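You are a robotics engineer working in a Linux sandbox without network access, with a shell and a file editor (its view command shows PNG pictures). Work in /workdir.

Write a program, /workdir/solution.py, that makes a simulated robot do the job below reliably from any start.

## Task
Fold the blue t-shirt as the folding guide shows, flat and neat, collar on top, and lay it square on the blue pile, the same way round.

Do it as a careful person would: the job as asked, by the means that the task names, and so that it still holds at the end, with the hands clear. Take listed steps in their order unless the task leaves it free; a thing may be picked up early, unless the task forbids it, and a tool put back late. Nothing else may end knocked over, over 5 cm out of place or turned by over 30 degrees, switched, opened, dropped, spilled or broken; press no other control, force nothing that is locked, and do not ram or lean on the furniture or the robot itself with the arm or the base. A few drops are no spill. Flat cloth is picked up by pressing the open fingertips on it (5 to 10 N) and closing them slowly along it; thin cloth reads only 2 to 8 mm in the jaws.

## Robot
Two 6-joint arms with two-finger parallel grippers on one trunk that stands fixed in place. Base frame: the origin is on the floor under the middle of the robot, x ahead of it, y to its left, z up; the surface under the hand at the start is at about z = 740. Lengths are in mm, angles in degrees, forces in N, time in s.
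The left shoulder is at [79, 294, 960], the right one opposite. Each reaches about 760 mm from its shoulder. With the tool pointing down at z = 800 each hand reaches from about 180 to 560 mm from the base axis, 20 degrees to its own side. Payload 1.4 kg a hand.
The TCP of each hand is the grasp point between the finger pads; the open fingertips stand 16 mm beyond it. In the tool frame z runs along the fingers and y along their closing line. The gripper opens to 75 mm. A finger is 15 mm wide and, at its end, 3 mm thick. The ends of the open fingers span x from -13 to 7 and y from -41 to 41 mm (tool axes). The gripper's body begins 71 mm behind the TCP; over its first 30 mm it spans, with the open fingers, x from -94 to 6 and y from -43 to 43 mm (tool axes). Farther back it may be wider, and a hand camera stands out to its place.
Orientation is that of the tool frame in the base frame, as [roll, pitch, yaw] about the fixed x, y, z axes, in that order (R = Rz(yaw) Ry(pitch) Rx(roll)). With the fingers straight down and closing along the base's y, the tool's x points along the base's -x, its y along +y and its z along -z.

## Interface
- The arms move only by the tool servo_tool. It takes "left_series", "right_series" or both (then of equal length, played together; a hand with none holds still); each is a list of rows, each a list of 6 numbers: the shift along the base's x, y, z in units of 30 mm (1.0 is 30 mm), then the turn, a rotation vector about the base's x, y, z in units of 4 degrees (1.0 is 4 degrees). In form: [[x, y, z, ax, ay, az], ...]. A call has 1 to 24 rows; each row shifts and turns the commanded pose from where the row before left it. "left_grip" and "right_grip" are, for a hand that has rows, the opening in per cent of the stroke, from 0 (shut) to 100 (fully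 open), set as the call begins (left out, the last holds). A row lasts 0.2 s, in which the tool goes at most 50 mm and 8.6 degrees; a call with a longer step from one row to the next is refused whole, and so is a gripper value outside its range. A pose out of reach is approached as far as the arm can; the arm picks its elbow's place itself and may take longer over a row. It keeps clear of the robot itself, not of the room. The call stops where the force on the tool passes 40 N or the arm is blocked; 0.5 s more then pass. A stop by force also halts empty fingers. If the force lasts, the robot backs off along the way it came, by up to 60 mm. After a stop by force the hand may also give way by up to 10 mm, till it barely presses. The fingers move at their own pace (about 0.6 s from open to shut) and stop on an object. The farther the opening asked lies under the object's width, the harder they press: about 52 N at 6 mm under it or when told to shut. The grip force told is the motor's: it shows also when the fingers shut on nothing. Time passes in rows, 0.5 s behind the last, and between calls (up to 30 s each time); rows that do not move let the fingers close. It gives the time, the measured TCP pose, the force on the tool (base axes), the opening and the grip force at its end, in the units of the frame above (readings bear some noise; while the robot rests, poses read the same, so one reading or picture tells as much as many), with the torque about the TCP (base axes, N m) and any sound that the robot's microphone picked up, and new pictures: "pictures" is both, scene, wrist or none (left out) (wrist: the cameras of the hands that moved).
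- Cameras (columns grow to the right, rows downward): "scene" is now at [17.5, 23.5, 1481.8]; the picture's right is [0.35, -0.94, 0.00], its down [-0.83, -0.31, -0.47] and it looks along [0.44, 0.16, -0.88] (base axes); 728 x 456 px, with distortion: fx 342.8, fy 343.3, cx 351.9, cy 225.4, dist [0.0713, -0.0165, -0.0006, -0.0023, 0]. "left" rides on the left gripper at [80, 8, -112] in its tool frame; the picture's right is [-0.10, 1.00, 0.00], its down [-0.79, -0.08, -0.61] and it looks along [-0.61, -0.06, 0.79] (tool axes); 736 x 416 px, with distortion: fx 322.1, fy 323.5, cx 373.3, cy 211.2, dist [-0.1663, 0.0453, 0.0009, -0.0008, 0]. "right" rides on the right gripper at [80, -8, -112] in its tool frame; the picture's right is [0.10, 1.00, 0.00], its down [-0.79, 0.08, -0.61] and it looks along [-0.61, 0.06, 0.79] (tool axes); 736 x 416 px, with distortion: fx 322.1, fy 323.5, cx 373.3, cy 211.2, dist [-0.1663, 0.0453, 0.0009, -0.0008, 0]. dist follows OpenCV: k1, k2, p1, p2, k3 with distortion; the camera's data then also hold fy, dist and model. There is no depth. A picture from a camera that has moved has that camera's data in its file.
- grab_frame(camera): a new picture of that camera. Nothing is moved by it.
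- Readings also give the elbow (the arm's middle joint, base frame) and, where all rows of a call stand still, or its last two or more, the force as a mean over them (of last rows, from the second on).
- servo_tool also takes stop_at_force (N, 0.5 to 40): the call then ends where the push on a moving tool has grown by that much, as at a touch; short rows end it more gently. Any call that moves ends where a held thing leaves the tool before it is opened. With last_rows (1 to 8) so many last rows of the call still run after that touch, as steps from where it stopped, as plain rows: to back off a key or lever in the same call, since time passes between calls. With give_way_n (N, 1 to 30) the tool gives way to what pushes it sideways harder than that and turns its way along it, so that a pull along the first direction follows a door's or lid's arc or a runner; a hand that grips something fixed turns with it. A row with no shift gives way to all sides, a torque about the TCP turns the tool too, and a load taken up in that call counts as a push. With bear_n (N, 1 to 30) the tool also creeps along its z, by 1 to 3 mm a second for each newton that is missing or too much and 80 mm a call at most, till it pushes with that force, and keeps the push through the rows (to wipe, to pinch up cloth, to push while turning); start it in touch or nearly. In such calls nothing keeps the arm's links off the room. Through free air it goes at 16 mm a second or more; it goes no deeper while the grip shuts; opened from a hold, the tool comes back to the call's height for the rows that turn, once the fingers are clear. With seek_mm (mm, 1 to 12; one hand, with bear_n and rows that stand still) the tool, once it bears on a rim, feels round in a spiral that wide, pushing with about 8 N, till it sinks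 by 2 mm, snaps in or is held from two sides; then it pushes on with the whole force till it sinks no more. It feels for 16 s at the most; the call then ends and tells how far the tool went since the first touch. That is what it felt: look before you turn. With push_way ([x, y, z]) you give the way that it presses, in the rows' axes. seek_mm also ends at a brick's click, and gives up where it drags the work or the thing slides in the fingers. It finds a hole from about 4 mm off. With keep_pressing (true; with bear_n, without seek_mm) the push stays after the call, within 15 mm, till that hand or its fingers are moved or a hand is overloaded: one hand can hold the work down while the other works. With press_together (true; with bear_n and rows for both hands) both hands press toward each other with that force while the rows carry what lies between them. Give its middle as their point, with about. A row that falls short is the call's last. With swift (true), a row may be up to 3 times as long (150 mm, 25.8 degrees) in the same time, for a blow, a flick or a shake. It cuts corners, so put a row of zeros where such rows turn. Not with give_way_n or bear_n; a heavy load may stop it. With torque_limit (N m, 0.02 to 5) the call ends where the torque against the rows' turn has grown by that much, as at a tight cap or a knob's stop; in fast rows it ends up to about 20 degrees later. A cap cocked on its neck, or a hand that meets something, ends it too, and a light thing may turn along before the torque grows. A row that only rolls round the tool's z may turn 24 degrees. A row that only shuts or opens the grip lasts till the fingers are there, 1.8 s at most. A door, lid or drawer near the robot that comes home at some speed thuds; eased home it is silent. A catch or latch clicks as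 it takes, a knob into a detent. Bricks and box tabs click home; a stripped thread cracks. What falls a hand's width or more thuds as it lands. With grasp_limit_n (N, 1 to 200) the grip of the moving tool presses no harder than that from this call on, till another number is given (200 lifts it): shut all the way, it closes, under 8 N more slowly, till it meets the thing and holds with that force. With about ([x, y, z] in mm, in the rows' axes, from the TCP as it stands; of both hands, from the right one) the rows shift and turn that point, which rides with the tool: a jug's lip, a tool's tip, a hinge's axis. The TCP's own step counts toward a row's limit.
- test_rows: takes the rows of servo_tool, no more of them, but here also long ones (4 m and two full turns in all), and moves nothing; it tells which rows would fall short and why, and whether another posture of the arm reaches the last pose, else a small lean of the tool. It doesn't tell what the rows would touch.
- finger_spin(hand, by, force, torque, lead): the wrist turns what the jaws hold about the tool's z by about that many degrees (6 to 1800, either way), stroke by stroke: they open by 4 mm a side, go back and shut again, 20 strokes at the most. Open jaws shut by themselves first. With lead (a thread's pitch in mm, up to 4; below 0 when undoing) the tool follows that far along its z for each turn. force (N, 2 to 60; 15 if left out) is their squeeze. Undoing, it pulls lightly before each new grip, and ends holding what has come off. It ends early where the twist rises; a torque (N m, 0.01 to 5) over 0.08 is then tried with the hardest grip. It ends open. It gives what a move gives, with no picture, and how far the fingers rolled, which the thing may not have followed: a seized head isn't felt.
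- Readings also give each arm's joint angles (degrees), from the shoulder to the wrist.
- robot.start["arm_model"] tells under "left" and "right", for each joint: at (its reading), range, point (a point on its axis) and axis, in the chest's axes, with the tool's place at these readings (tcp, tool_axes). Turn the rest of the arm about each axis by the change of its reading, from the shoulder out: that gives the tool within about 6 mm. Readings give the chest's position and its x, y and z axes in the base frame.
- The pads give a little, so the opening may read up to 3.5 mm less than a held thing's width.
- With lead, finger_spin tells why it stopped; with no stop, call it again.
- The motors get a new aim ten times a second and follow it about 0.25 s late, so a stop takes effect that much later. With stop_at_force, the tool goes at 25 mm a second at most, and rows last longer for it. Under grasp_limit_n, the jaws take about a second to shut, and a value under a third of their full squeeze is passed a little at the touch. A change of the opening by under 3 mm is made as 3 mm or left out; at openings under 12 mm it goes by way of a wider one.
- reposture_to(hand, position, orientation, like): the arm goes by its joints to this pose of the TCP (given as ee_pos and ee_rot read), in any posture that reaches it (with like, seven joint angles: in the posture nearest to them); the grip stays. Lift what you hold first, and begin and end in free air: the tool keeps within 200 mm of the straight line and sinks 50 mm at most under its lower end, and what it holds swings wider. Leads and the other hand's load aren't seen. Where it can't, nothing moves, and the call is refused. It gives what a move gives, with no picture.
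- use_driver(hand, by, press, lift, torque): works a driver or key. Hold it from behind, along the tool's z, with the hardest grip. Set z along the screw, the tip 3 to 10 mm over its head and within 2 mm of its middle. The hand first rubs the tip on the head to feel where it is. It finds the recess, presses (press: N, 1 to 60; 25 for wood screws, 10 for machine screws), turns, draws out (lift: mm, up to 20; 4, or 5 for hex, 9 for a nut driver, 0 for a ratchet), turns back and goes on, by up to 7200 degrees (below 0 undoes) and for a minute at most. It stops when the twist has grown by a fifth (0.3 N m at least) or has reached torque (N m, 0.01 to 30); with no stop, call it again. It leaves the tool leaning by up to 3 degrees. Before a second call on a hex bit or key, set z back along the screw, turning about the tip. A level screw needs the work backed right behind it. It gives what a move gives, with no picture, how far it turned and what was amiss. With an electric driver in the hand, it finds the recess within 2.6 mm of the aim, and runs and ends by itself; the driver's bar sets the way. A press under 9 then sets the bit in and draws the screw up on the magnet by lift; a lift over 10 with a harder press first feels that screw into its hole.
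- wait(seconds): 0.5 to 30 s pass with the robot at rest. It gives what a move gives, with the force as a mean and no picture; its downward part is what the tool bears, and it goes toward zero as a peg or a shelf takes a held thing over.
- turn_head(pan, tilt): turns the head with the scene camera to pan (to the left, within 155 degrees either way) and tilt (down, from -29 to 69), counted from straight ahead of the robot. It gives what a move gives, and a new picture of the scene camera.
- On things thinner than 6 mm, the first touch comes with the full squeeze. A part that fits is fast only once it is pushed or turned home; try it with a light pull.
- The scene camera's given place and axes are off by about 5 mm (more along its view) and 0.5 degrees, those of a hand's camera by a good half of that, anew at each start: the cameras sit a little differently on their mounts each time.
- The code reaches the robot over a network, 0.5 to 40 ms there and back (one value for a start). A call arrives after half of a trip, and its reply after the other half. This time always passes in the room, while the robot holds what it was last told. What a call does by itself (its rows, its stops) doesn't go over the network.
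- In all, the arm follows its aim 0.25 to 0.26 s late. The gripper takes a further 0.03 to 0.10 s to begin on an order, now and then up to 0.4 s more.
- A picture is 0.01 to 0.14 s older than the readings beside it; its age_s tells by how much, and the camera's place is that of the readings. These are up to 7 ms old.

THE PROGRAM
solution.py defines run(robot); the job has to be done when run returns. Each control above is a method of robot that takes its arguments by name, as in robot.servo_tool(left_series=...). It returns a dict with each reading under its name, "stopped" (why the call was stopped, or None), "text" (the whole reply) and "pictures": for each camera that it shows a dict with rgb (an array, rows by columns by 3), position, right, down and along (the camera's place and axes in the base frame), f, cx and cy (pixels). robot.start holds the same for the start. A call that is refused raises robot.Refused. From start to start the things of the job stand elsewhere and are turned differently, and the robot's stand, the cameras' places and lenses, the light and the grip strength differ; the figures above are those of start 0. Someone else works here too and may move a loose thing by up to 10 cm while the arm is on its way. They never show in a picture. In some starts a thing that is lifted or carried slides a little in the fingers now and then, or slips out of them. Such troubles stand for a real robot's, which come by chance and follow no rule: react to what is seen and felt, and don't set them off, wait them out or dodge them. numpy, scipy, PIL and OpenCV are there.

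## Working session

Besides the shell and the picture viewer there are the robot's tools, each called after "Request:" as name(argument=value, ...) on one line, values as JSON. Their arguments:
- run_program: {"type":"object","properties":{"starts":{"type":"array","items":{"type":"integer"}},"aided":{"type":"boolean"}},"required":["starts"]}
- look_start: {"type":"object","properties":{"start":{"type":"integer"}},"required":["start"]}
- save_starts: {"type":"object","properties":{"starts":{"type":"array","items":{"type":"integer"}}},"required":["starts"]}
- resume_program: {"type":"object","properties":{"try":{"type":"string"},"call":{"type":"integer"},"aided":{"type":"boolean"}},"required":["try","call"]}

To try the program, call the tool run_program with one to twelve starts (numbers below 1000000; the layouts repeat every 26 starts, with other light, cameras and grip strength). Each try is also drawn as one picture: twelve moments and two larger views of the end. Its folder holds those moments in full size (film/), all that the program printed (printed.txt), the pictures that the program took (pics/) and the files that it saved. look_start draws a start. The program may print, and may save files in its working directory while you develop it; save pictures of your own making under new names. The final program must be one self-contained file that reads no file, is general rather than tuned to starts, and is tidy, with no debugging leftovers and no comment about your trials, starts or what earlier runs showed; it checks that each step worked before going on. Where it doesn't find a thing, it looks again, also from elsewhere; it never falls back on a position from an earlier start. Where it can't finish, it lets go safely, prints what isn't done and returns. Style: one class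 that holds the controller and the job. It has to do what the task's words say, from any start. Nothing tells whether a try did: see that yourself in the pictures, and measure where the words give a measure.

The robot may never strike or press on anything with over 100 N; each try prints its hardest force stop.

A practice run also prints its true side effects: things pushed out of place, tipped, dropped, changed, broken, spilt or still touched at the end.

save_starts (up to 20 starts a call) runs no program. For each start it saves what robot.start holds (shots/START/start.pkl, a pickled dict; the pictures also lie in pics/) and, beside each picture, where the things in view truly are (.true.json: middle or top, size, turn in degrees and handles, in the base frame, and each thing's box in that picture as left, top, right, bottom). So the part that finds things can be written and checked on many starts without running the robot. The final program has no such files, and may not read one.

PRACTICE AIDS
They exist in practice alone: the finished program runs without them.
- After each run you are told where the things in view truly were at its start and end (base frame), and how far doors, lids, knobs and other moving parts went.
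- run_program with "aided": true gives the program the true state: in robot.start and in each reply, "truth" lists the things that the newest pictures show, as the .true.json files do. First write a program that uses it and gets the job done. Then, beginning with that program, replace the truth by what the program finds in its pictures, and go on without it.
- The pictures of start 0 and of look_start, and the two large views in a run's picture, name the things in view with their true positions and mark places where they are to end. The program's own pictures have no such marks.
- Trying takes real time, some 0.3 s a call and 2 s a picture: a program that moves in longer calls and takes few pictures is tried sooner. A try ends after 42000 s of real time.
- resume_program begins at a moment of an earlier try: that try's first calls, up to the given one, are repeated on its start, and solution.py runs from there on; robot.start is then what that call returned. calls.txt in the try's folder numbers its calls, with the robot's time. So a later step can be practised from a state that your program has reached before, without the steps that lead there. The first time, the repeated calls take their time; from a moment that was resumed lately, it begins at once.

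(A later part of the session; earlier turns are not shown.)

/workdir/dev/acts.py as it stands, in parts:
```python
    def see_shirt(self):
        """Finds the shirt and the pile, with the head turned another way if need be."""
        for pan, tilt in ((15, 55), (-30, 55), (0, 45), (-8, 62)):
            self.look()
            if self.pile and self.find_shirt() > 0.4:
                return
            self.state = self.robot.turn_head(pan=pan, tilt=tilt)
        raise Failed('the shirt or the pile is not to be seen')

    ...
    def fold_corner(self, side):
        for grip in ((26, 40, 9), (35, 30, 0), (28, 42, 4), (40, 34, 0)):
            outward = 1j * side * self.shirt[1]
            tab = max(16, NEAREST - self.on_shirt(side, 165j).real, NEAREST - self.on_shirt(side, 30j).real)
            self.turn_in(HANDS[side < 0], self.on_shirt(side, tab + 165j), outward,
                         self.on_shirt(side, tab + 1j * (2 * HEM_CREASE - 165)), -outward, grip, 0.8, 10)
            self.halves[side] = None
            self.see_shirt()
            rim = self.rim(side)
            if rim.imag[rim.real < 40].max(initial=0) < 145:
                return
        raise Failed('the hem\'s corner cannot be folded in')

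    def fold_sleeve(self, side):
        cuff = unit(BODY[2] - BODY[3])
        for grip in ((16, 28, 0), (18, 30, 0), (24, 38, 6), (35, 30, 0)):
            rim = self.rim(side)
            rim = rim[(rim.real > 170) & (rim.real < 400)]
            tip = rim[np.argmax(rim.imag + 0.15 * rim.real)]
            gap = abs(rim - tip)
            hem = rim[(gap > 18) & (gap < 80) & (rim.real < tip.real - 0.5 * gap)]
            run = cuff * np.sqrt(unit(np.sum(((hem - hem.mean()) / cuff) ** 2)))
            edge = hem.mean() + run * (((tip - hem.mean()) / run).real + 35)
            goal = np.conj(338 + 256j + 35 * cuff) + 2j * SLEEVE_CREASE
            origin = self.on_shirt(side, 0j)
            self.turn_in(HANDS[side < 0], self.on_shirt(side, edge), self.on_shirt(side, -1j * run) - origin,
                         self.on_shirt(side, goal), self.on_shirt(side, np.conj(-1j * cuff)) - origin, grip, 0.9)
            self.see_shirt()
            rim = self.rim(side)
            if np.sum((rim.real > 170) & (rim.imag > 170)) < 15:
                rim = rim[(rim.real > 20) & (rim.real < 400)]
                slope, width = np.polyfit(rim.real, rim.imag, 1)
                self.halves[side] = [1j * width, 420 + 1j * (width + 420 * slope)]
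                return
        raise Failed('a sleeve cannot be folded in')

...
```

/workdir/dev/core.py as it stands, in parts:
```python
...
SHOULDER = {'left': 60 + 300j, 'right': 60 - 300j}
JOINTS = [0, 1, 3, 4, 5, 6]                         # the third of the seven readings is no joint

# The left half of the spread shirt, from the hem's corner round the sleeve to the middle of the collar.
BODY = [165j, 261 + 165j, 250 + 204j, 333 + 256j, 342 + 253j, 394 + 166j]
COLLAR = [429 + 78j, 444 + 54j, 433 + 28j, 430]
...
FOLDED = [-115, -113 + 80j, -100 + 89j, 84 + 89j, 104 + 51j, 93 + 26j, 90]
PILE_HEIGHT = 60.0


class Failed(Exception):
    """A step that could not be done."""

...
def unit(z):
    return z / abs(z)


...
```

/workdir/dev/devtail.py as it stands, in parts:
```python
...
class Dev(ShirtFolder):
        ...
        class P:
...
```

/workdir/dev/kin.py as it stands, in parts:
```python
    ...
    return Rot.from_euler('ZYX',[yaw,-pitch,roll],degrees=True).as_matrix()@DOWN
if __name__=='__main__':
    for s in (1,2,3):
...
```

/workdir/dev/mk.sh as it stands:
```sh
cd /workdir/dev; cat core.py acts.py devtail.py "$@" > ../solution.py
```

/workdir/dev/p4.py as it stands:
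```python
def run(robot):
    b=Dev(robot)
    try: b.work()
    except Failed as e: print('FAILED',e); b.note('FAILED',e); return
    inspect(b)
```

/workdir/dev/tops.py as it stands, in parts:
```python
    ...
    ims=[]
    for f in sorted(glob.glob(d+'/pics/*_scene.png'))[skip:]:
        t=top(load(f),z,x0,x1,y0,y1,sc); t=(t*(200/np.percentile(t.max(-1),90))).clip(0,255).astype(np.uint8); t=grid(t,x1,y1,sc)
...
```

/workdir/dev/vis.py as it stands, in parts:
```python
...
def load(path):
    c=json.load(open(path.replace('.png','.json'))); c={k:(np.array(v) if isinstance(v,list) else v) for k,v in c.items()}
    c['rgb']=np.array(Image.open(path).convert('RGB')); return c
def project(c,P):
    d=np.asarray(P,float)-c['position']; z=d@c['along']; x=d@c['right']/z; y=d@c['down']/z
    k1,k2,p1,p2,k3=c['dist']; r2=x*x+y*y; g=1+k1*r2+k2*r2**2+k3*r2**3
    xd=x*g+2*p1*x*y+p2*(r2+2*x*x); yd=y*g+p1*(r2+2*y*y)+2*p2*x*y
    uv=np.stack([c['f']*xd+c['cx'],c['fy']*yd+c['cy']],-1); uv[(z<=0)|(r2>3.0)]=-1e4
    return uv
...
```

```bash
cd /workdir/dev && python3 - <<'E'
s=open('core.py').read()
s=s.replace("""JOINTS = [0, 1, 3, 4, 5, 6]                         # the third of the seven readings is no joint
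""","""JOINTS = [0, 1, 3, 4, 5, 6]                         # the third of the seven readings is no joint
CAMERA = np.array([80, 0, -112])                    # the parts of a hand that stand out most, in the tool's frame
WRIST = np.array([-44, 0, -130])
""")
s=s.replace("""PILE_HEIGHT = 60.0
""","""PILE_HEIGHT = 60.0
PACKET = 222 + 182j                                 # the folded shirt's length and width
HEM_CREASE, SLEEVE_CREASE = 79, 97                  # the aims for the side folds, from the shirt's middle line
HEM_END = 395                                       # the aim for the hem, from where it lay
""")
open('core.py','w').write(s)
E
sh mk.sh p4.py dry.py; cd /workdir; time python3 dev/fake.py 24 2>&1 | tail -20; time python3 dev/fake.py 24 /workdir/runs/038_start336/pics/093_scene.png 2>&1 | tail
```

```text
    try: f(*a)
         ~^^^^
  File "solution.py", line 727, in wrap
    return f(*a)
  File "solution.py", line 540, in fold_sleeve
    self.turn_in(HANDS[side < 0], self.on_shirt(side, edge), self.on_shirt(side, -1j * run) - origin,
    ~~~~~~~~~~~~^^^^^^^^^^^^^^^^^^^^^^^^^^^^^^^^^^^^^^^^^^^^^^^^^^^^^^^^^^^^^^^^^^^^^^^^^^^^^^^^^^^^^
                 self.on_shirt(side, goal), self.on_shirt(side, np.conj(-1j * cuff)) - origin, grip, 0.9)
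                 ^^^^^^^^^^^^^^^^^^^^^^^^^^^^^^^^^^^^^^^^^^^^^^^^^^^^^^^^^^^^^^^^^^^^^^^^^^^^^^^^^^^^^^^^
  File "solution.py", line 490, in turn_in
    if self.solve(hand, [pose(beyond, height, heading, pitch * heading) for height in (30, 0)]) is not None:
                         ~~~~^^^^^^^^^^^^^^^^^^^^^^^^^^^^^^^^^^^^^^^^^^
  File "solution.py", line 82, in pose
    rotation = (Rotation.from_rotvec([np.imag(lean), -np.real(lean), 0], degrees=True)
                ~~~~~~~~~~~~~~~~~~~~~~~~~~~~~~~~~~~~~~~~~~~~~~~~~~~~~~~~~~~~~~~~~~~~~~
                * Rotation.from_rotvec([0, 0, np.angle(heading)])).as_matrix() @ np.diag([-1.0, 1.0, -1.0])
                ^~~~~~~~~~~~~~~~~~~~~~~~~~~~~~~~~~~~~~~~~~~~~~~~~
  File "scipy/spatial/transform/_rotation.pyx", line 2692, in scipy.spatial.transform._rotation.Rotation.__mul__
  File "scipy/spatial/transform/_rotation.pyx", line 870, in scipy.spatial.transform._rotation.Rotation.__init__
ValueError: Found zero norm quaternions in `quat`.
the folded shirt cannot be turned round
the pile cannot be pushed to its place
time 152.7
real	0m2.418s
user	0m2.483s
sys	0m0.161s

real	0m2.943s
user	0m3.006s
sys	0m0.184s
```

```bash
cd /workdir/dev && python3 - <<'E'
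s=open('acts.py').read()
old=s[s.index("            rim = self.rim(side)\n            rim = rim[(rim.real > 170) & (rim.real < 400)]"):s.index("            goal = np.conj(338")]
new="""            edge, run = self.find_cuff(side)
"""
s=s.replace(old,new)
s=s.replace("""    def fold_sleeve(self, side):
""","""    def find_cuff(self, side):
        \"\"\"A point on the cuff near its outer end, and the cuff's direction, in the terms of rim.\"\"\"
        rim, cuff = self.rim(side), unit(BODY[2] - BODY[3])
        rim = rim[(rim.real > 170) & (rim.real < 400)]
        tip = max(rim, key=lambda point: point.imag + 0.15 * point.real, default=0j)
        gap = abs(rim - tip)
        hem = rim[(gap > 18) & (gap < 80) & (rim.real < tip.real - 0.5 * gap)]
        if len(hem) < 10:
            return BODY[3] + 31 * cuff, cuff
        run = cuff * np.sqrt(unit(np.sum(((hem - hem.mean()) / cuff) ** 2)))
        return hem.mean() + run * (((tip - hem.mean()) / run).real + 35), run

    def fold_sleeve(self, side):
""")
open('acts.py','w').write(s)
E
sh mk.sh p4.py dry.py; cd /workdir; python3 dev/fake.py 24 2>&1 | tail -8; sh dev/mk.sh p4.py
```

```text
the hem's corner cannot be folded in
a sleeve cannot be folded in
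the hem did not come to lie at the collar
time 189.2999999999999
```

Request:
run_program(starts=[622,605,609,610,623,618], aided=true)

```text
start 622: the program ran to its end; ended at 241 s after 143 calls; force stops 0; side effects: none; picture: runs/052_start622/film.png
truly, at the start (base frame, mm): blue t-shirt middle [454.0, -22.0, 742.0], its own corners (two of the hem, then the upper outer ends) [[218.0, -183.0, 742.0], [227.0, 150.0, 742.0], [573.0, 227.0, 742.0], [563.0, -277.0, 743.0]], the middle of its top edge [657.0, -27.0, 742.0], 100% lying open; folded blue t-shirt middle [338.0, -425.0, 792.0], turned -98.0 degrees; folded blue t-shirt middle [340.0, -433.0, 771.0], turned -97.0 degrees; folded blue t-shirt middle [346.0, -430.0, 750.0], turned -100.0 degrees
truly, at the end (base frame, mm): blue t-shirt middle [335.0, -424.0, 815.0], its own corners (two of the hem, then the upper outer ends) [[374.0, -396.0, 833.0], [460.0, -450.0, 815.0], [337.0, -359.0, 816.0], [362.0, -466.0, 811.0]], the middle of its top edge [350.0, -441.0, 835.0], 25% lying open; folded blue t-shirt middle [343.0, -427.0, 792.0], turned -94.0 degrees; folded blue t-shirt middle [348.0, -428.0, 771.0], turned -94.0 degrees; folded blue t-shirt middle [351.0, -428.0, 750.0], turned -94.0 degrees

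start 605: the program ran to its end; ended at 167 s after 105 calls; force stops 4, the hardest at 49 N; side effects: family pile was pushed out of place; family tee is still touched; picture: runs/052_start605/film.png
truly, at the start (base frame, mm): blue t-shirt middle [429.0, 80.0, 742.0], its own corners (two of the hem, then the upper outer ends) [[204.0, -97.0, 742.0], [190.0, 236.0, 742.0], [532.0, 337.0, 743.0], [554.0, -168.0, 743.0]], the middle of its top edge [631.0, 88.0, 742.0], 100% lying open; folded blue t-shirt middle [376.0, -356.0, 792.0], turned -104.0 degrees; folded blue t-shirt middle [377.0, -366.0, 771.0], turned -103.0 degrees; folded blue t-shirt middle [384.0, -359.0, 750.0], turned -105.0 degrees
truly, at the end (base frame, mm): blue t-shirt middle [406.0, 3.0, 919.0], its own corners (two of the hem, then the upper outer ends) [[428.0, -117.0, 805.0], [433.0, -245.0, 976.0], [422.0, -15.0, 789.0], [357.0, 194.0, 824.0]], the middle of its top edge [402.0, 194.0, 933.0], 21% lying open; folded blue t-shirt middle [374.0, -147.0, 792.0], turned -82.0 degrees; folded blue t-shirt middle [380.0, -148.0, 771.0], turned -81.0 degrees; folded blue t-shirt middle [386.0, -147.0, 750.0], turned -81.0 degrees
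FAILED an arm cannot be taken aside

start 609: the program ran to its end; ended at 185 s after 100 calls; force stops 0; side effects: family pile was pushed out of place; picture: runs/052_start609/film.png
truly, at the start (base frame, mm): blue t-shirt middle [480.0, 39.0, 742.0], its own corners (two of the hem, then the upper outer ends) [[244.0, -123.0, 742.0], [252.0, 210.0, 742.0], [600.0, 289.0, 743.0], [589.0, -216.0, 743.0]], the middle of its top edge [682.0, 34.0, 742.0], 100% lying open; folded blue t-shirt middle [410.0, -320.0, 792.0], turned -84.0 degrees; folded blue t-shirt middle [416.0, -321.0, 771.0], turned -83.0 degrees; folded blue t-shirt middle [421.0, -316.0, 750.0], turned -85.0 degrees
truly, at the end (base frame, mm): blue t-shirt middle [387.0, -296.0, 817.0], its own corners (two of the hem, then the upper outer ends) [[491.0, -295.0, 830.0], [481.0, -318.0, 821.0], [405.0, -263.0, 819.0], [412.0, -315.0, 807.0]], the middle of its top edge [476.0, -299.0, 828.0], 26% lying open; folded blue t-shirt middle [401.0, -303.0, 792.0], turned -87.0 degrees; folded blue t-shirt middle [407.0, -301.0, 771.0], turned -86.0 degrees; folded blue t-shirt middle [405.0, -261.0, 750.0], turned -77.0 degrees

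start 610: the program ran to its end; ended at 220 s after 129 calls; force stops 0; side effects: none; picture: runs/052_start610/film.png
truly, at the start (base frame, mm): blue t-shirt middle [435.0, 61.0, 742.0], its own corners (two of the hem, then the upper outer ends) [[248.0, -154.0, 742.0], [171.0, 170.0, 742.0], [487.0, 332.0, 744.0], [605.0, -158.0, 743.0]], the middle of its top edge [632.0, 108.0, 742.0], 100% lying open; folded blue t-shirt middle [418.0, -345.0, 792.0], turned -93.0 degrees; folded blue t-shirt middle [421.0, -354.0, 771.0], turned -92.0 degrees; folded blue t-shirt middle [426.0, -350.0, 750.0], turned -95.0 degrees
truly, at the end (base frame, mm): blue t-shirt middle [410.0, -323.0, 816.0], its own corners (two of the hem, then the upper outer ends) [[525.0, -339.0, 818.0], [489.0, -355.0, 818.0], [426.0, -259.0, 818.0], [438.0, -351.0, 808.0]], the middle of its top edge [500.0, -325.0, 814.0], 26% lying open; folded blue t-shirt middle [420.0, -325.0, 792.0], turned -93.0 degrees; folded blue t-shirt middle [424.0, -332.0, 771.0], turned -92.0 degrees; folded blue t-shirt middle [430.0, -331.0, 750.0], turned -92.0 degrees

start 623: the program ran to its end; ended at 197 s after 106 calls; force stops 0; side effects: family pile was pushed out of place; picture: runs/052_start623/film.png
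truly, at the start (base frame, mm): blue t-shirt middle [440.0, 33.0, 742.0], its own corners (two of the hem, then the upper outer ends) [[222.0, -151.0, 742.0], [196.0, 181.0, 742.0], [535.0, 294.0, 743.0], [574.0, -210.0, 743.0]], the middle of its top edge [642.0, 49.0, 742.0], 100% lying open; folded blue t-shirt middle [317.0, -274.0, 792.0], turned -85.0 degrees; folded blue t-shirt middle [324.0, -278.0, 771.0], turned -84.0 degrees; folded blue t-shirt middle [328.0, -273.0, 750.0], turned -87.0 degrees
truly, at the end (base frame, mm): blue t-shirt middle [422.0, 100.0, 753.0], its own corners (two of the hem, then the upper outer ends) [[333.0, 110.0, 746.0], [338.0, 95.0, 758.0], [410.0, 116.0, 754.0], [393.0, 58.0, 761.0]], the middle of its top edge [303.0, 113.0, 742.0], 29% lying open
FAILED the shoulders cannot be taken

start 618: the program ran to its end; ended at 254 s after 144 calls; force stops 0; side effects: none; picture: runs/052_start618/film.png
truly, at the start (base frame, mm): blue t-shirt middle [431.0, 130.0, 742.0], its own corners (two of the hem, then the upper outer ends) [[222.0, -64.0, 742.0], [180.0, 266.0, 742.0], [513.0, 395.0, 743.0], [576.0, -106.0, 743.0]], the middle of its top edge [632.0, 156.0, 742.0], 100% lying open; folded blue t-shirt middle [303.0, -322.0, 792.0], turned -77.0 degrees; folded blue t-shirt middle [309.0, -323.0, 771.0], turned -76.0 degrees; folded blue t-shirt middle [313.0, -315.0, 750.0], turned -79.0 degrees
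truly, at the end (base frame, mm): blue t-shirt middle [304.0, -311.0, 819.0], its own corners (two of the hem, then the upper outer ends) [[376.0, -255.0, 825.0], [392.0, -281.0, 839.0], [278.0, -294.0, 824.0], [299.0, -300.0, 807.0]], the middle of its top edge [374.0, -293.0, 843.0], 25% lying open; folded blue t-shirt middle [308.0, -317.0, 792.0], turned -74.0 degrees; folded blue t-shirt middle [313.0, -314.0, 771.0], turned -74.0 degrees; folded blue t-shirt middle [317.0, -311.0, 750.0], turned -75.0 degrees
```

View /workdir/runs/052_start610/film.png

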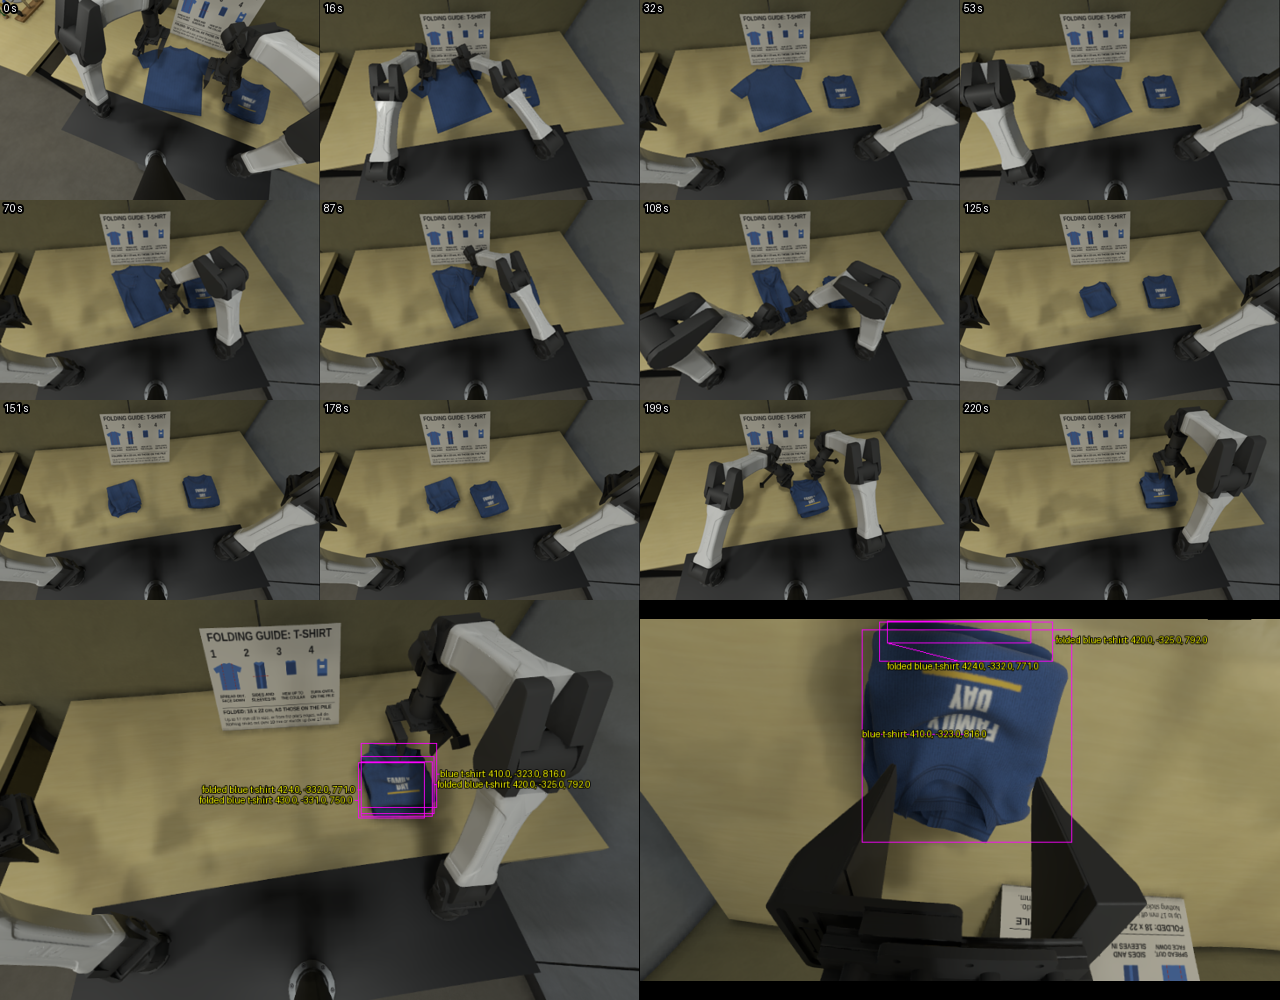

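```bash
cd /workdir; cat dev/mont.py; cat dev/topv.py | head -30; ls runs/052_start610 runs/052_start610/film; ls runs/052_start610/pics/*.png | xargs -n1 basename | tr '\n' ' '; grep -h "STAGE\|packet\|FAILED" runs/052_start610/log.txt
```

```text
import sys,glob
from PIL import Image,ImageDraw
out=sys.argv[1]; cols=int(sys.argv[2]); fs=sys.argv[3:]
ims=[Image.open(f).convert('RGB') for f in fs]
w=max(i.width for i in ims); h=max(i.height for i in ims)
M=Image.new('RGB',(w*cols,h*((len(ims)+cols-1)//cols)))
for k,(i,f) in enumerate(zip(ims,fs)):
    ImageDraw.Draw(i).text((3,3),f.split('/')[-1],fill=(255,255,0)); M.paste(i,((k%cols)*w,(k//cols)*h))
M.save(out)
"""topv.py out cols x0,x1,y0,y1,scale,z files: top views"""
import sys,os; sys.path.insert(0,'/workdir/dev')
from vis import *
out=sys.argv[1]; n=int(sys.argv[2]); x0,x1,y0,y1,sc,z=[float(a) for a in sys.argv[3].split(',')]; x0,x1,y0,y1=map(int,(x0,x1,y0,y1)); al=[]
for f in sys.argv[4:]:
    t=top(load(f),z,x0,x1,y0,y1,sc); t=(t*(230/np.percentile(t.max(-1),90))).clip(0,255); t=(255*(t/255)**0.8).astype(np.uint8); t=grid(t,x1,y1,sc)
    cv2.putText(t,f.split('runs/')[-1].replace('/pics/',' ').replace('_scene.png',''),(40,t.shape[0]-6),0,0.5,(255,60,60),2); al.append(t)
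rows=[al[i:i+n] for i in range(0,len(al),n)]; n=max(map(len,rows))
Image.fromarray(np.vstack([np.hstack(r+[r[0]*0]*(n-len(r))) for r in rows])).save(out)
runs/052_start610:
calls.txt
film
film.png
log.txt
pics
printed.txt
solution.py
state_003.pkl
state_013.pkl
state_034.pkl
state_048.pkl
state_059.pkl
state_070.pkl
state_084.pkl
state_095.pkl
state_100.pkl
state_123.pkl

runs/052_start610/film:
00_0s.png
01_16s.png
02_32s.png
03_53s.png
04_70s.png
05_87s.png
06_108s.png
07_125s.png
08_151s.png
09_178s.png
10_199s.png
11_220s.png
000_left.png 000_right.png 000_scene.png 002_scene.png 003_scene.png 016_scene.png 017_left.png 023_left.png 028_scene.png 029_left.png 035_left.png 041_scene.png 042_left.png 051_left.png 058_scene.png 059_right.png 065_right.png 072_scene.png 073_right.png 079_right.png 086_scene.png 087_left.png 087_right.png 094_left.png 094_right.png 097_scene.png 103_scene.png 109_scene.png 116_scene.png 122_scene.png 123_scene.png 124_left.png 124_right.png 128_left.png 128_right.png 133_scene.png 134_left.png 134_right.png 140_left.png 140_right.png 142_left.png 142_right.png 142_scene.png 143_left.png 143_right.png 143_scene.png 145_left.png 145_right.png 145_scene.png 147_scene.png 153_scene.png 154_right.png STAGE make_room call 3 real 6
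STAGE fold_corner call 13 real 106
STAGE fold_sleeve call 34 real 255
STAGE fold_corner call 48 real 451
STAGE fold_sleeve call 59 real 737
STAGE make_room call 70 real 1055
STAGE fold_hem call 70 real 1055
packet 428,40 14deg (207+182j)
STAGE turn_round call 84 real 1324
packet 457,127 150deg (217+183j)
packet 445,124 -170deg (220+187j)
STAGE shift_pile call 95 real 1568
STAGE lay_on_pile call 100 real 1592
packet 445,124 -170deg (220+187j)
packet 469,133 -167deg (211+186j)
STAGE shift_pile call 123 real 1946
```

```bash
cd /workdir; cat dev/vis.py | head -50; cat dev/sheet.py; grep "look" runs/052_start610/log.txt | tail -3; cat runs/052_start610/pics/153_scene.json; ls runs/052_start610/pics/ | tail -5; tail -5 runs/052_start610/calls.txt | cut -c1-200
```

```text
import numpy as np, cv2, json
from PIL import Image
def load(path):
    c=json.load(open(path.replace('.png','.json'))); c={k:(np.array(v) if isinstance(v,list) else v) for k,v in c.items()}
    c['rgb']=np.array(Image.open(path).convert('RGB')); return c
def project(c,P):
    d=np.asarray(P,float)-c['position']; z=d@c['along']; x=d@c['right']/z; y=d@c['down']/z
    k1,k2,p1,p2,k3=c['dist']; r2=x*x+y*y; g=1+k1*r2+k2*r2**2+k3*r2**3
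    xd=x*g+2*p1*x*y+p2*(r2+2*x*x); yd=y*g+p1*(r2+2*y*y)+2*p2*x*y
    uv=np.stack([c['f']*xd+c['cx'],c['fy']*yd+c['cy']],-1); uv[(z<=0)|(r2>3.0)]=-1e4
    return uv
def top(c,z=742,x0=100,x1=850,y0=-700,y1=500,s=1.0):
    X,Y=np.meshgrid(np.arange(x1,x0,-s),np.arange(y1,y0,-s),indexing='ij')
    uv=project(c,np.stack([X,Y,np.full(X.shape,z)],-1)).astype(np.float32)
    return cv2.remap(c['rgb'],uv[...,0],uv[...,1],cv2.INTER_CUBIC)
def grid(im,x1,y1,s=1.0,step=50):
    im=im.copy(); h,w=im.shape[:2]; ov=im.copy()
    for x in range(-1000,1500,step):
        r=int(round((x1-x)/s))
        if 0<=r<h:
            cv2.line(ov,(0,r),(w,r),(255,255,255),1)
            if x%100==0: cv2.putText(im,str(x),(2,r-2),0,0.4,(255,255,0),1); cv2.putText(ov,str(x),(2,r-2),0,0.4,(255,255,0),1)
    for y in range(-1000,1500,step):
        q=int(round((y1-y)/s))
        if 0<=q<w:
            cv2.line(ov,(q,0),(q,h),(255,255,255),1)
            if y%100==0: cv2.putText(im,str(y),(q+2,12),0,0.4,(255,255,0),1); cv2.putText(ov,str(y),(q+2,12),0,0.4,(255,255,0),1)
    return cv2.addWeighted(im,0.8,ov,0.2,0)
"""sheet.py out cols files: scene pictures cropped and zoomed, wrist pictures reduced"""
import sys,os
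from PIL import Image,ImageDraw
import numpy as np
out=sys.argv[1]; cols=int(sys.argv[2]); fs=sys.argv[3:]; w,h=490,277
box=[int(a) for a in os.environ.get('BOX','190,130,540,328').split(',')]
M=Image.new('RGB',(w*cols,h*((len(fs)+cols-1)//cols)))
for k,f in enumerate(fs):
    i=Image.open(f).convert('RGB')
    i=i.crop(box) if 'scene' in f else i.rotate(180)
    a=np.array(i.resize((w,h),Image.LANCZOS)).astype(float)
    i=Image.fromarray((255*(a/255*1.25)**0.75).clip(0,255).astype(np.uint8))
    ImageDraw.Draw(i).text((3,3),f.split('start')[-1].replace('/pics/',' '),fill=(255,0,0)); M.paste(i,((k%cols)*w,(k//cols)*h))
M.save(out)
110 look {'centre': [480.0, 137.0, 752.0], 'corners': [[353.0, 172.0, 742.0], [412.0, 28.0, 750.0], [593.0, 73.0, 763.0], [547.0, 239.0, 756.0]], 'top_z': 776.0, 'own_corners': [[391.0, 106.0, 744.0], [406.0, 89.0, 748.0], [440.0, 196.0, 746.0], [466.0, 105.0, 758.0]], 'neck': [373.0, 118.0, 742.0]} PILE []
123 look {'centre': [385.0, -141.0, 816.0], 'corners': [[290.0, -64.0, 806.0], [312.0, -240.0, 811.0], [496.0, -212.0, 811.0], [506.0, -66.0, 809.0]], 'top_z': 843.0, 'own_corners': [[500.0, -132.0, 818.0], [469.0, -155.0, 818.0], [387.0, -75.0, 818.0], [418.0, -163.0, 808.0]], 'neck': [473.0, -125.0, 814.0]} PILE []
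128 look {'centre': [410.0, -323.0, 816.0], 'corners': [[318.0, -405.0, 811.0], [503.0, -416.0, 811.0], [544.0, -275.0, 809.0], [334.0, -227.0, 806.0]], 'top_z': 842.0, 'own_corners': [[525.0, -339.0, 818.0], [489.0, -355.0, 818.0], [426.0, -259.0, 818.0], [438.0, -351.0, 808.0]], 'neck': [500.0, -325.0, 814.0]} PILE [([420.0, -325.0], -93.0), ([424.0, -332.0], -92.0), ([430.0, -331.0], -92.0)]
{"position": [19.3, -9.1, 1484.1], "right": [-0.138, -0.9904, 0.0], "down": [-0.8747, 0.1219, -0.469], "along": [0.4645, -0.0647, -0.8832], "f": 306.7, "cx": 351.9, "cy": 225.4, "fy": 307.1, "dist": [0.0713, -0.0165, -0.0006, -0.0023, 0], "model": "radial", "age_s": 0.023}147_scene.png
153_scene.json
153_scene.png
154_right.json
154_right.png
125 213.3 s servo_tool
126 214.1 s servo_tool
127 218.0 s servo_tool
128 218.0 s grab_frame
129 220.4 s servo_tool
```

```bash
cd /workdir; cat > dev/rep.py <<'E'
"""rep.py out rundirs: strip, packet, spun packet, laid, end (top views) and the last wrist picture"""
import sys,os,glob,re; sys.path.insert(0,'/workdir/dev')
from vis import *
def looks(d):
    fs=[f for f in sorted(glob.glob(d+'/pics/*_scene.png')) if not glob.glob(f[:-9]+'[lr]*.png')]
    calls=[l.split()[-1] for l in open(d+'/calls.txt') if l.split()[-1] in('grab_frame','turn_head')]
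    calls=calls[len(calls)-len(fs):]
    fs=[f for f,c in zip(fs,calls) if c=='grab_frame']
    out=[]; st=None
    for l in open(d+'/log.txt'):
        w=l.split()
        if w[0]=='STAGE': st=w[1]
        elif w[0]=='pile': out.append(dict(stage=st,f=fs[len(out)] if len(out)<len(fs) else None,pile=w[1:3]))
        elif w[0] in('shirt','packet') and out: out[-1][w[0]]=w[1:4]
    return out
def fr(w): x,y=map(float,w[0].split(',')); return complex(x,y),np.exp(1j*np.radians(float(w[1][:-3])))
def crop(f,frame,z,L,W,s,mid=0):
    c=load(f); g=np.arange(L/2,-L/2,-s)[:,None]+1j*np.arange(W/2,-W/2,-s); P=frame[0]+frame[1]*(g+mid)
    uv=project(c,np.stack([P.real,P.imag,np.full(P.shape,z)],-1)).astype(np.float32)
    t=cv2.remap(c['rgb'],uv[...,0],uv[...,1],cv2.INTER_CUBIC).astype(float)
    return np.ascontiguousarray((255*((t*150/np.median(t[t.shape[0]//3:-t.shape[0]//3,t.shape[1]//3:-t.shape[1]//3,2])).clip(0,255)/255)**0.9).astype(np.uint8))
def box(t,L,W,s):
    h,w=t.shape[:2]; cv2.rectangle(t,(int(w/2-W/2/s),int(h/2-L/2/s)),(int(w/2+W/2/s),int(h/2+L/2/s)),(255,0,0),1); return t
if __name__=='__main__':
    rows=[]; H=300
    for d in sys.argv[2:]:
        L=looks(d); r=[]
        def last(f):
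            x=[l for l in L if f(l)]; return x[-1] if x else None
        l=last(lambda l:'shirt' in l); r.append(crop(l['f'],fr(l['shirt']),743,510,306,1.7,220) if l else np.zeros((H,180,3),np.uint8))
        for st in('fold_hem','lay_on_pile'):
            l=last(lambda l:'packet' in l and l['stage']==st); r.append(box(crop(l['f'],fr(l['packet']),750,300,250,1),220,180,1) if l else np.zeros((H,250,3),np.uint8))
        l=last(lambda l:'packet' not in l and l['stage']=='lay_on_pile')
        r.append(box(crop(l['f'],fr(L[L.index(l)-1]['pile']),815,300,250,1),225,185,1) if l else np.zeros((H,250,3),np.uint8))
        f=sorted(glob.glob(d+'/pics/*_[lr]*.png'))[-1]; t=np.array(Image.open(f).convert('RGB').rotate(180))[116:,168:568].astype(float)
        r.append((255*(t/255*1.3)**0.75).clip(0,255).astype(np.uint8))
        r=np.ascontiguousarray(np.hstack([x[:H] for x in r])); cv2.putText(r,d.split('runs/')[-1],(2,14),0,0.5,(255,0,0),2); rows.append(r)
    Image.fromarray(np.vstack(rows)).save(sys.argv[1])
E
python3 dev/rep.py /tmp/a.png runs/052_start{622,605,609}; python3 dev/rep.py /tmp/b.png runs/052_start{610,623,618}
```

```text
(no output)
```

View /tmp/a.png

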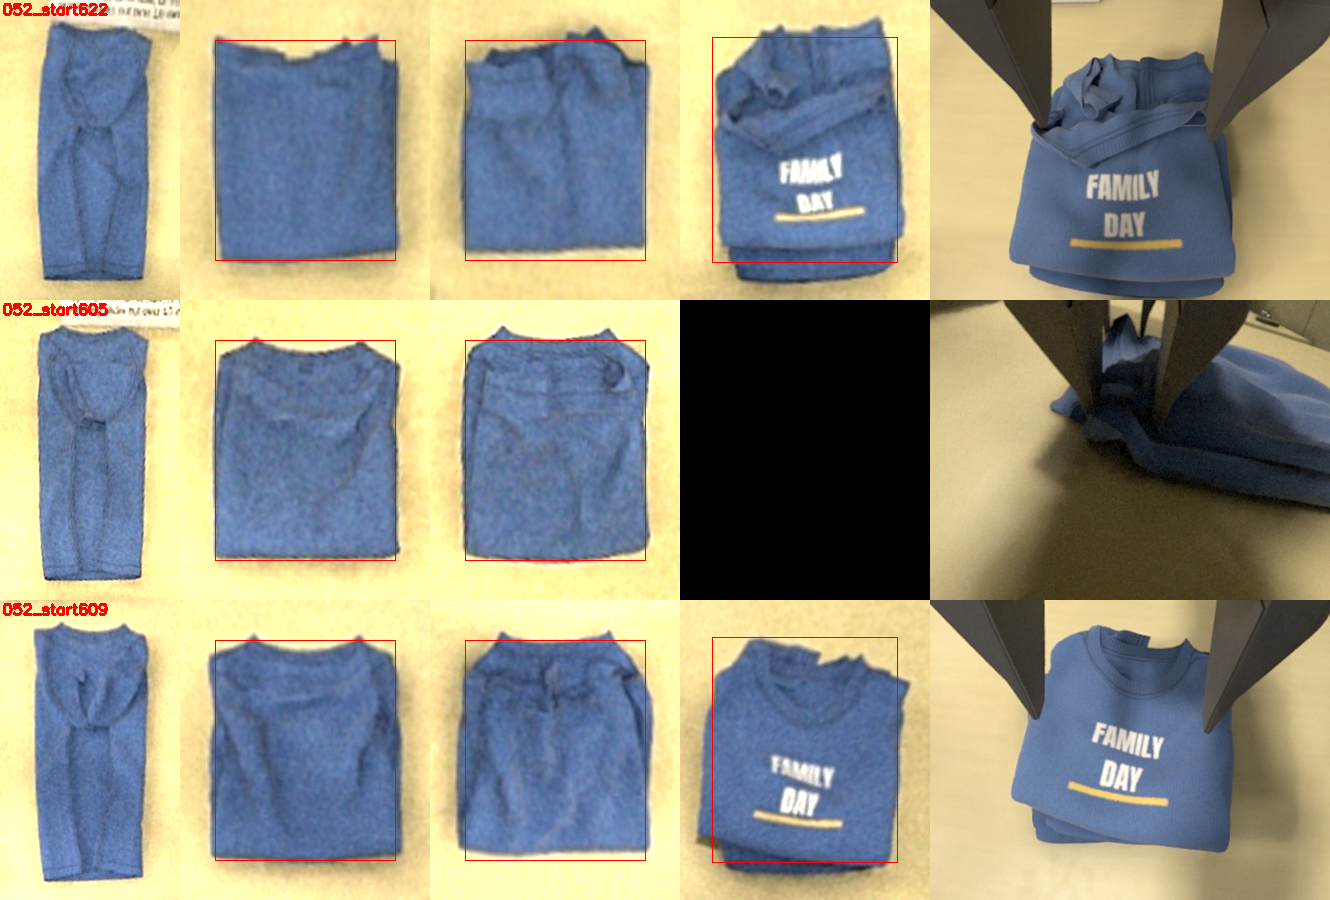

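View /tmp/b.png

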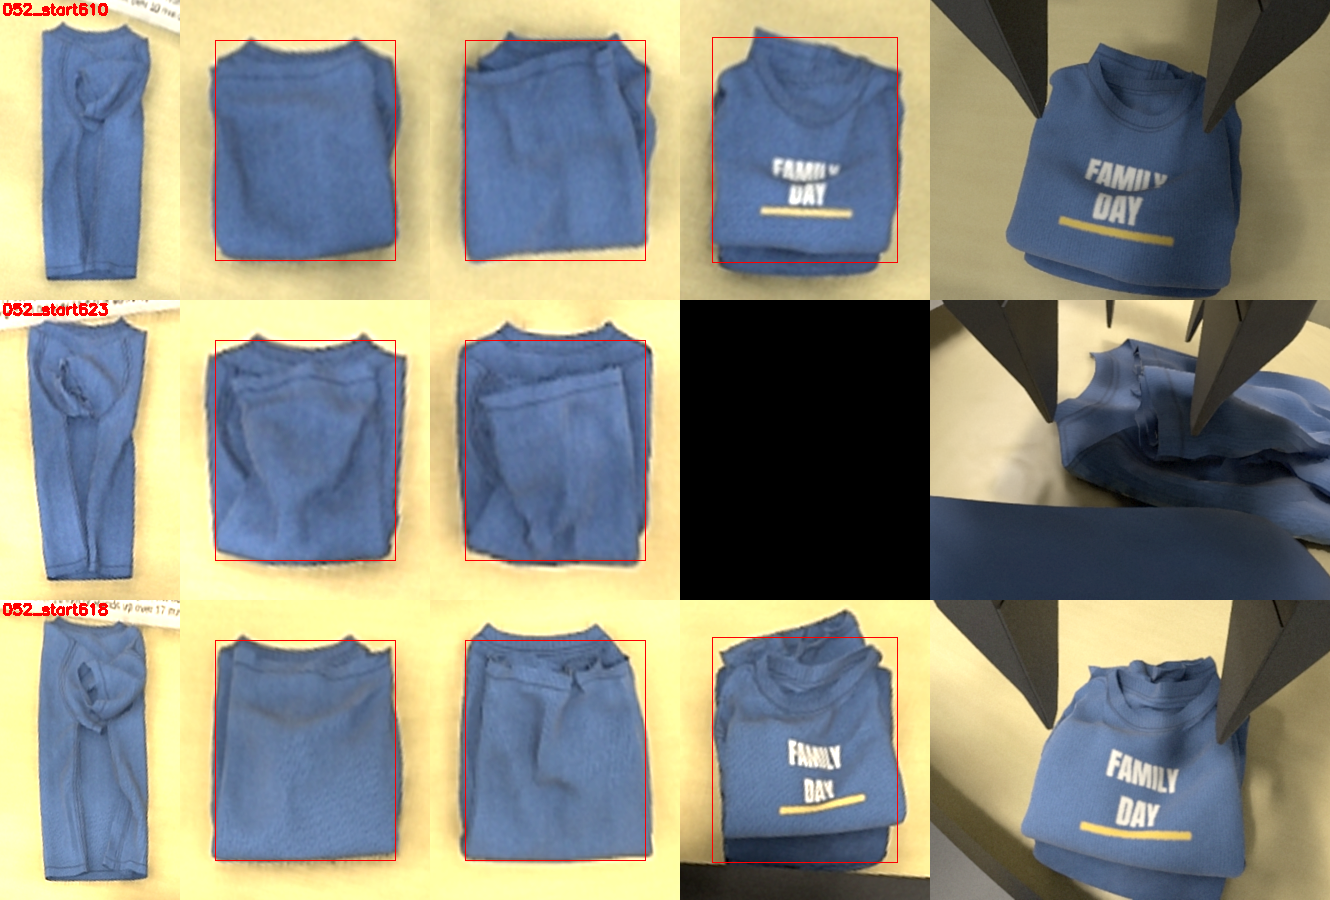

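```bash
cd /workdir; for s in 622 605 ; do echo == $s; sed -n '/STAGE lay_on_pile/,/STAGE shift/p' runs/052_start$s/log.txt | grep -v " park \| touch " | cut -c1-170; done
```

```text
== 622
STAGE lay_on_pile call 95 real 1547
96 look {'centre': [446.0, 127.0, 751.0], 'corners': [[338.0, 204.0, 742.0], [351.0, 31.0, 771.0], [554.0, 56.0, 752.0], [519.0, 229.0, 750.0]], 'top_z': 774.0, 'own_corn
pile 347,-145 3deg
packet 438,129 -170deg (214+182j)
97 pinch l t 154.8 [350.8 194.8 785.3] off [1.2 2.1 0.8] F [0.6, -0.5, 1.0] cop - w 57.7  
97 pinch r t 154.8 [376.8  43.2 787.2] off [ 0.5 -2.8  2.6] F [0.5, 0.3, 1.2] cop - w 57.7  
locate left (-7-8j) 0.93 offset [ 8.   9.  -4.6]
locate right (-1+8j) 0.85 offset [9.  1.  1.2]
98 pinch l t 155.7 [349.  194.2 768. ] off [-0.   2.5  1.3] F [0.3, 0.6, 2.2] cop - w 57.7  
98 pinch r t 155.7 [376.6  45.3 768.3] off [ 0.6 -2.   3.3] F [-2.0, -2.8, 4.8] cop 18 w 57.7  
locate left (-0-0j) 0.95 offset [ 1.   1.  -3.9]
locate right (3-8j) 0.93 offset [8.  9.  8.4]
104 pinch l t 160.5 [348.6 194.3 764. ] off [-0.4  2.6  1.3] F [0.0, 0.9, 1.7] cop - w 57.7  
104 pinch r t 160.5 [375.9  47.4 763.4] off [-0.1  0.1  2.5] F [0.8, -0.1, 1.5] cop - w 57.7  
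107 pinch.press l t 163.6 [375.4 199.5 766.5] off [-1.5  2.8 10.4] F [0.8, -0.2, -0.9] cop - w 2.8  
107 pinch.press r t 163.6 [406.2  60.8 758. ] off [2.3 8.4 5.9] F [-1.8, 0.4, 10.0] cop 6 w 8.4  
108 let_go.stay l t 169.2 [375.6 199.6 766.5] off [-1.3  2.9  4. ] F [0.6, 0.0, -0.8] cop - w 29.7  
108 let_go.stay r t 169.2 [409.1  61.3 759. ] off [5.2 8.9 5. ] F [-0.5, -0.5, 6.2] cop 25 w 30.2  
109 let_go l t 170.3 [376.3 199.2 810.9] off [-0.6  2.5  3.4] F [0.9, -0.5, -1.6] cop - w 29.7  
109 let_go r t 170.3 [402.1  52.7 792.4] off [-1.8  0.3 -6.6] F [0.8, -0.1, -0.7] cop - w 30.5  
111 look {'centre': [464.0, 133.0, 751.0], 'corners': [[365.0, 210.0, 756.0], [382.0, 40.0, 747.0], [569.0, 58.0, 751.0], [541.0, 233.0, 749.0]], 'top_z': 777.0, 'own_cor
pile 353,-142 2deg
packet 458,136 -171deg (210+180j)
112 pinch l t 179.4 [385.7 206.  791. ] off [-0.3  3.   4.9] F [0.1, 1.3, 1.3] cop - w 59.9  
112 pinch r t 179.4 [410.   59.9 781.9] off [ 0.9 -0.4 -4.2] F [0.0, -0.1, 1.7] cop - w 60.5  
locate left (1+2j) 0.94 offset [ 1.   1.  -3.9]
locate right (2-0j) 0.95 offset [11.   1.   7.6]
113 pinch l t 180.4 [385.9 206.1 768.8] off [-0.2  4.5  4.6] F [0.1, -0.9, 1.4] cop - w 59.9  
113 pinch r t 180.4 [408.6  60.3 768.7] off [-0.1 -0.2 -4.6] F [0.3, 0.3, 1.9] cop - w 60.5  
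locate left (-0-1j) 0.94 offset [ 2.   3.  -4.6]
locate right (1-3j) 0.95 offset [13.  1. 10.]
117 pinch.press l t 184.8 [413.4 210.5 767.5] off [-1.3  3.3 16.2] F [2.3, -0.1, -1.9] cop - w 3.1  
117 pinch.press r t 184.8 [438.4  76.3 757.2] off [ 2.1  8.1 -0.6] F [-3.4, 0.0, 9.5] cop -2 w 9.8  
118 let_go.stay l t 185.8 [412.9 210.1 766.9] off [-1.8  2.9  3.4] F [1.2, -0.4, 0.3] cop - w 30.0  
118 let_go.stay r t 185.8 [442.5  77.4 759.1] off [6.2 9.2 5.9] F [-1.4, -0.9, 8.6] cop 14 w 29.7  
119 let_go l t 186.9 [414.5 210.5 812.2] off [-0.2  3.3  3.7] F [0.3, 0.1, -1.7] cop - w 30.0  
119 let_go r t 186.9 [435.5  67.7 790.1] off [-0.8 -0.5 -8.1] F [1.4, 1.1, -1.5] cop - w 30.0  
121 look {'centre': [496.0, 140.0, 752.0], 'corners': [[401.0, 225.0, 756.0], [415.0, 47.0, 748.0], [594.0, 57.0, 751.0], [579.0, 234.0, 750.0]], 'top_z': 782.0, 'own_cor
pile 359,-136 -2deg
packet 492,143 -176deg (205+181j)
122 pinch l t 196.7 [429.2 217.  789.5] off [-1.4  3.5  5.2] F [-0.7, 0.3, 0.9] cop - w 66.1  
122 pinch r t 196.7 [440.2  72.5 780.4] off [ 0.8  0.4 -4. ] F [-0.2, 0.5, 0.5] cop - w 65.8  
locate left (-1-3j) 0.93 offset [ 2.   2.  -4.6]
locate right (-2+1j) 0.94 offset [14. -2. 10.]
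123 pinch l t 197.6 [430.1 215.9 767.5] off [-1.2  4.1  5.4] F [0.5, 0.2, 1.4] cop - w 66.1  
123 pinch r t 197.6 [440.   71.1 768.2] off [ 1.  -0.8 -3.1] F [-0.1, 1.1, 0.8] cop - w 65.8  
locate left (2+7j) 0.93 offset [ 1. -1.  0.]
locate right (-1+3j) 0.94 offset [12.  -1.   7.9]
128 pinch l t 201.6 [430.6 216.9 763.8] off [-0.7  5.1  5.6] F [0.0, -0.4, 1.1] cop - w 66.1  
128 pinch r t 201.6 [439.4  70.7 764.3] off [ 0.4 -1.2 -3.1] F [-2.1, -1.7, 1.4] cop - w 65.8  
131 pinch.press l t 205.4 [467.3 212.  754.7] off [ 3.6 -1.8  5. ] F [-1.3, 0.6, 7.4] cop 5 w 6.2  
131 pinch.press r t 205.4 [475.5  83.7 756.9] off [ 4.   9.8 -0.6] F [-5.1, -2.5, 9.1] cop -12 w 10.4  
132 lay_on_pile.carry l t 208.2 [542.4 228.4 963.9] off [-0.7  2.7 -3.9] F [4.5, -0.5, 0.6] cop - w 6.2  
132 lay_on_pile.carry r t 208.2 [548.8  70.9 950.1] off [ -0.4  -2.1 -14. ] F [-0.9, -0.5, -1.5] cop - w 10.4  
133 lay_on_pile.carry l t 213.7 [377.8 -59.7 840. ] off [ 1.9  3.5 -0.5] F [-4.5, 2.1, 1.9] cop - w 5.6  
133 lay_on_pile.carry r t 213.7 [ 375.3 -212.2  830.9] off [ 3.6 -0.7 -9.5] F [-3.8, -0.4, 0.7] cop - w 10.4  
134 lay_on_pile.stay l t 219.3 [376.6 -60.1 839.4] off [ 0.7  3.1 -1.1] F [-3.3, 2.3, -0.5] cop - w 31.6  
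134 lay_on_pile.stay r t 219.3 [ 375.2 -212.   831.1] off [ 3.5 -0.5 -9.3] F [-0.4, 0.0, 0.4] cop - w 32.2  
135 lay_on_pile.carry l t 220.6 [443.3 -57.2 835.5] off [ 0.2  5.4 -2.3] F [2.1, -1.2, -0.3] cop - w 31.6  
135 lay_on_pile.carry r t 220.6 [ 439.3 -214.8  830.9] off [ 0.  -0.6 -8. ] F [-0.2, -0.5, 0.5] cop - w 32.2  
137 look {'centre': [360.0, -136.0, 815.0], 'corners': [[273.0, -48.0, 815.0], [276.0, -227.0, 812.0], [489.0, -213.0, 817.0], [485.0, -97.0, 814.0]], 'top_z': 856.0, 'ow
pile 354,-144 3deg
STAGE shift_pile call 137 real 2389
== 605
STAGE lay_on_pile call 95 real 1547
96 look {'centre': [432.0, 138.0, 752.0], 'corners': [[325.0, 218.0, 750.0], [334.0, 41.0, 749.0], [537.0, 54.0, 750.0], [517.0, 239.0, 745.0]], 'top_z': 781.0, 'own_corn
pile 364,-143 9deg
packet 416,135 -175deg (220+182j)
97 pinch l t 156.6 [333.  203.  786.3] off [-0.9  0.1  1.8] F [0.2, 0.3, 1.4] cop - w 57.4  
97 pinch r t 156.6 [345.4  56.9 786.9] off [-0.9  1.1  2.4] F [-1.0, 0.2, 0.9] cop - w 57.9  
locate left (3+4j) 0.94 offset [0.  7.  0.5]
locate right (1+11j) 0.95 offset [ 6. -4.  1.]
98 pinch l t 157.5 [333.1 203.4 766.2] off [-1.2  0.5  0.5] F [-0.2, -0.5, 1.0] cop - w 57.4  
98 pinch r t 157.5 [344.8  55.5 766.6] off [-1.9  0.2  1.5] F [-0.9, -2.6, 2.1] cop - w 57.9  
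locate left (-0+2j) 0.94 offset [ 3.  11.   1.6]
locate right (1-5j) 0.96 offset [7.  7.  6.2]
101 pinch.press l t 159.8 [332.9 201.2 758.8] off [-29.7  -2.1   3.8] F [-2.8, -0.3, 1.9] cop - w 26.0 stopped in row 2 (left hand): the force on the tool passed its limi
101 pinch.press r t 159.8 [348.1  64.4 758.7] off [-25.9   1.7   5.3] F [1.1, 1.6, 0.7] cop - w 26.0 stopped in row 2 (left hand): the force on the tool passed its limit 
102 let_go l t 161.0 [332.4 201.9 802.5] off [-0.5  0.7 -1.3] F [1.8, 0.0, -2.7] cop - w 3.1  
102 let_go r t 161.0 [347.9  63.6 801.4] off [-0.2 -0.8 -2.3] F [-0.2, -0.3, -1.1] cop - w 5.7  
FAILED an arm cannot be taken aside
```

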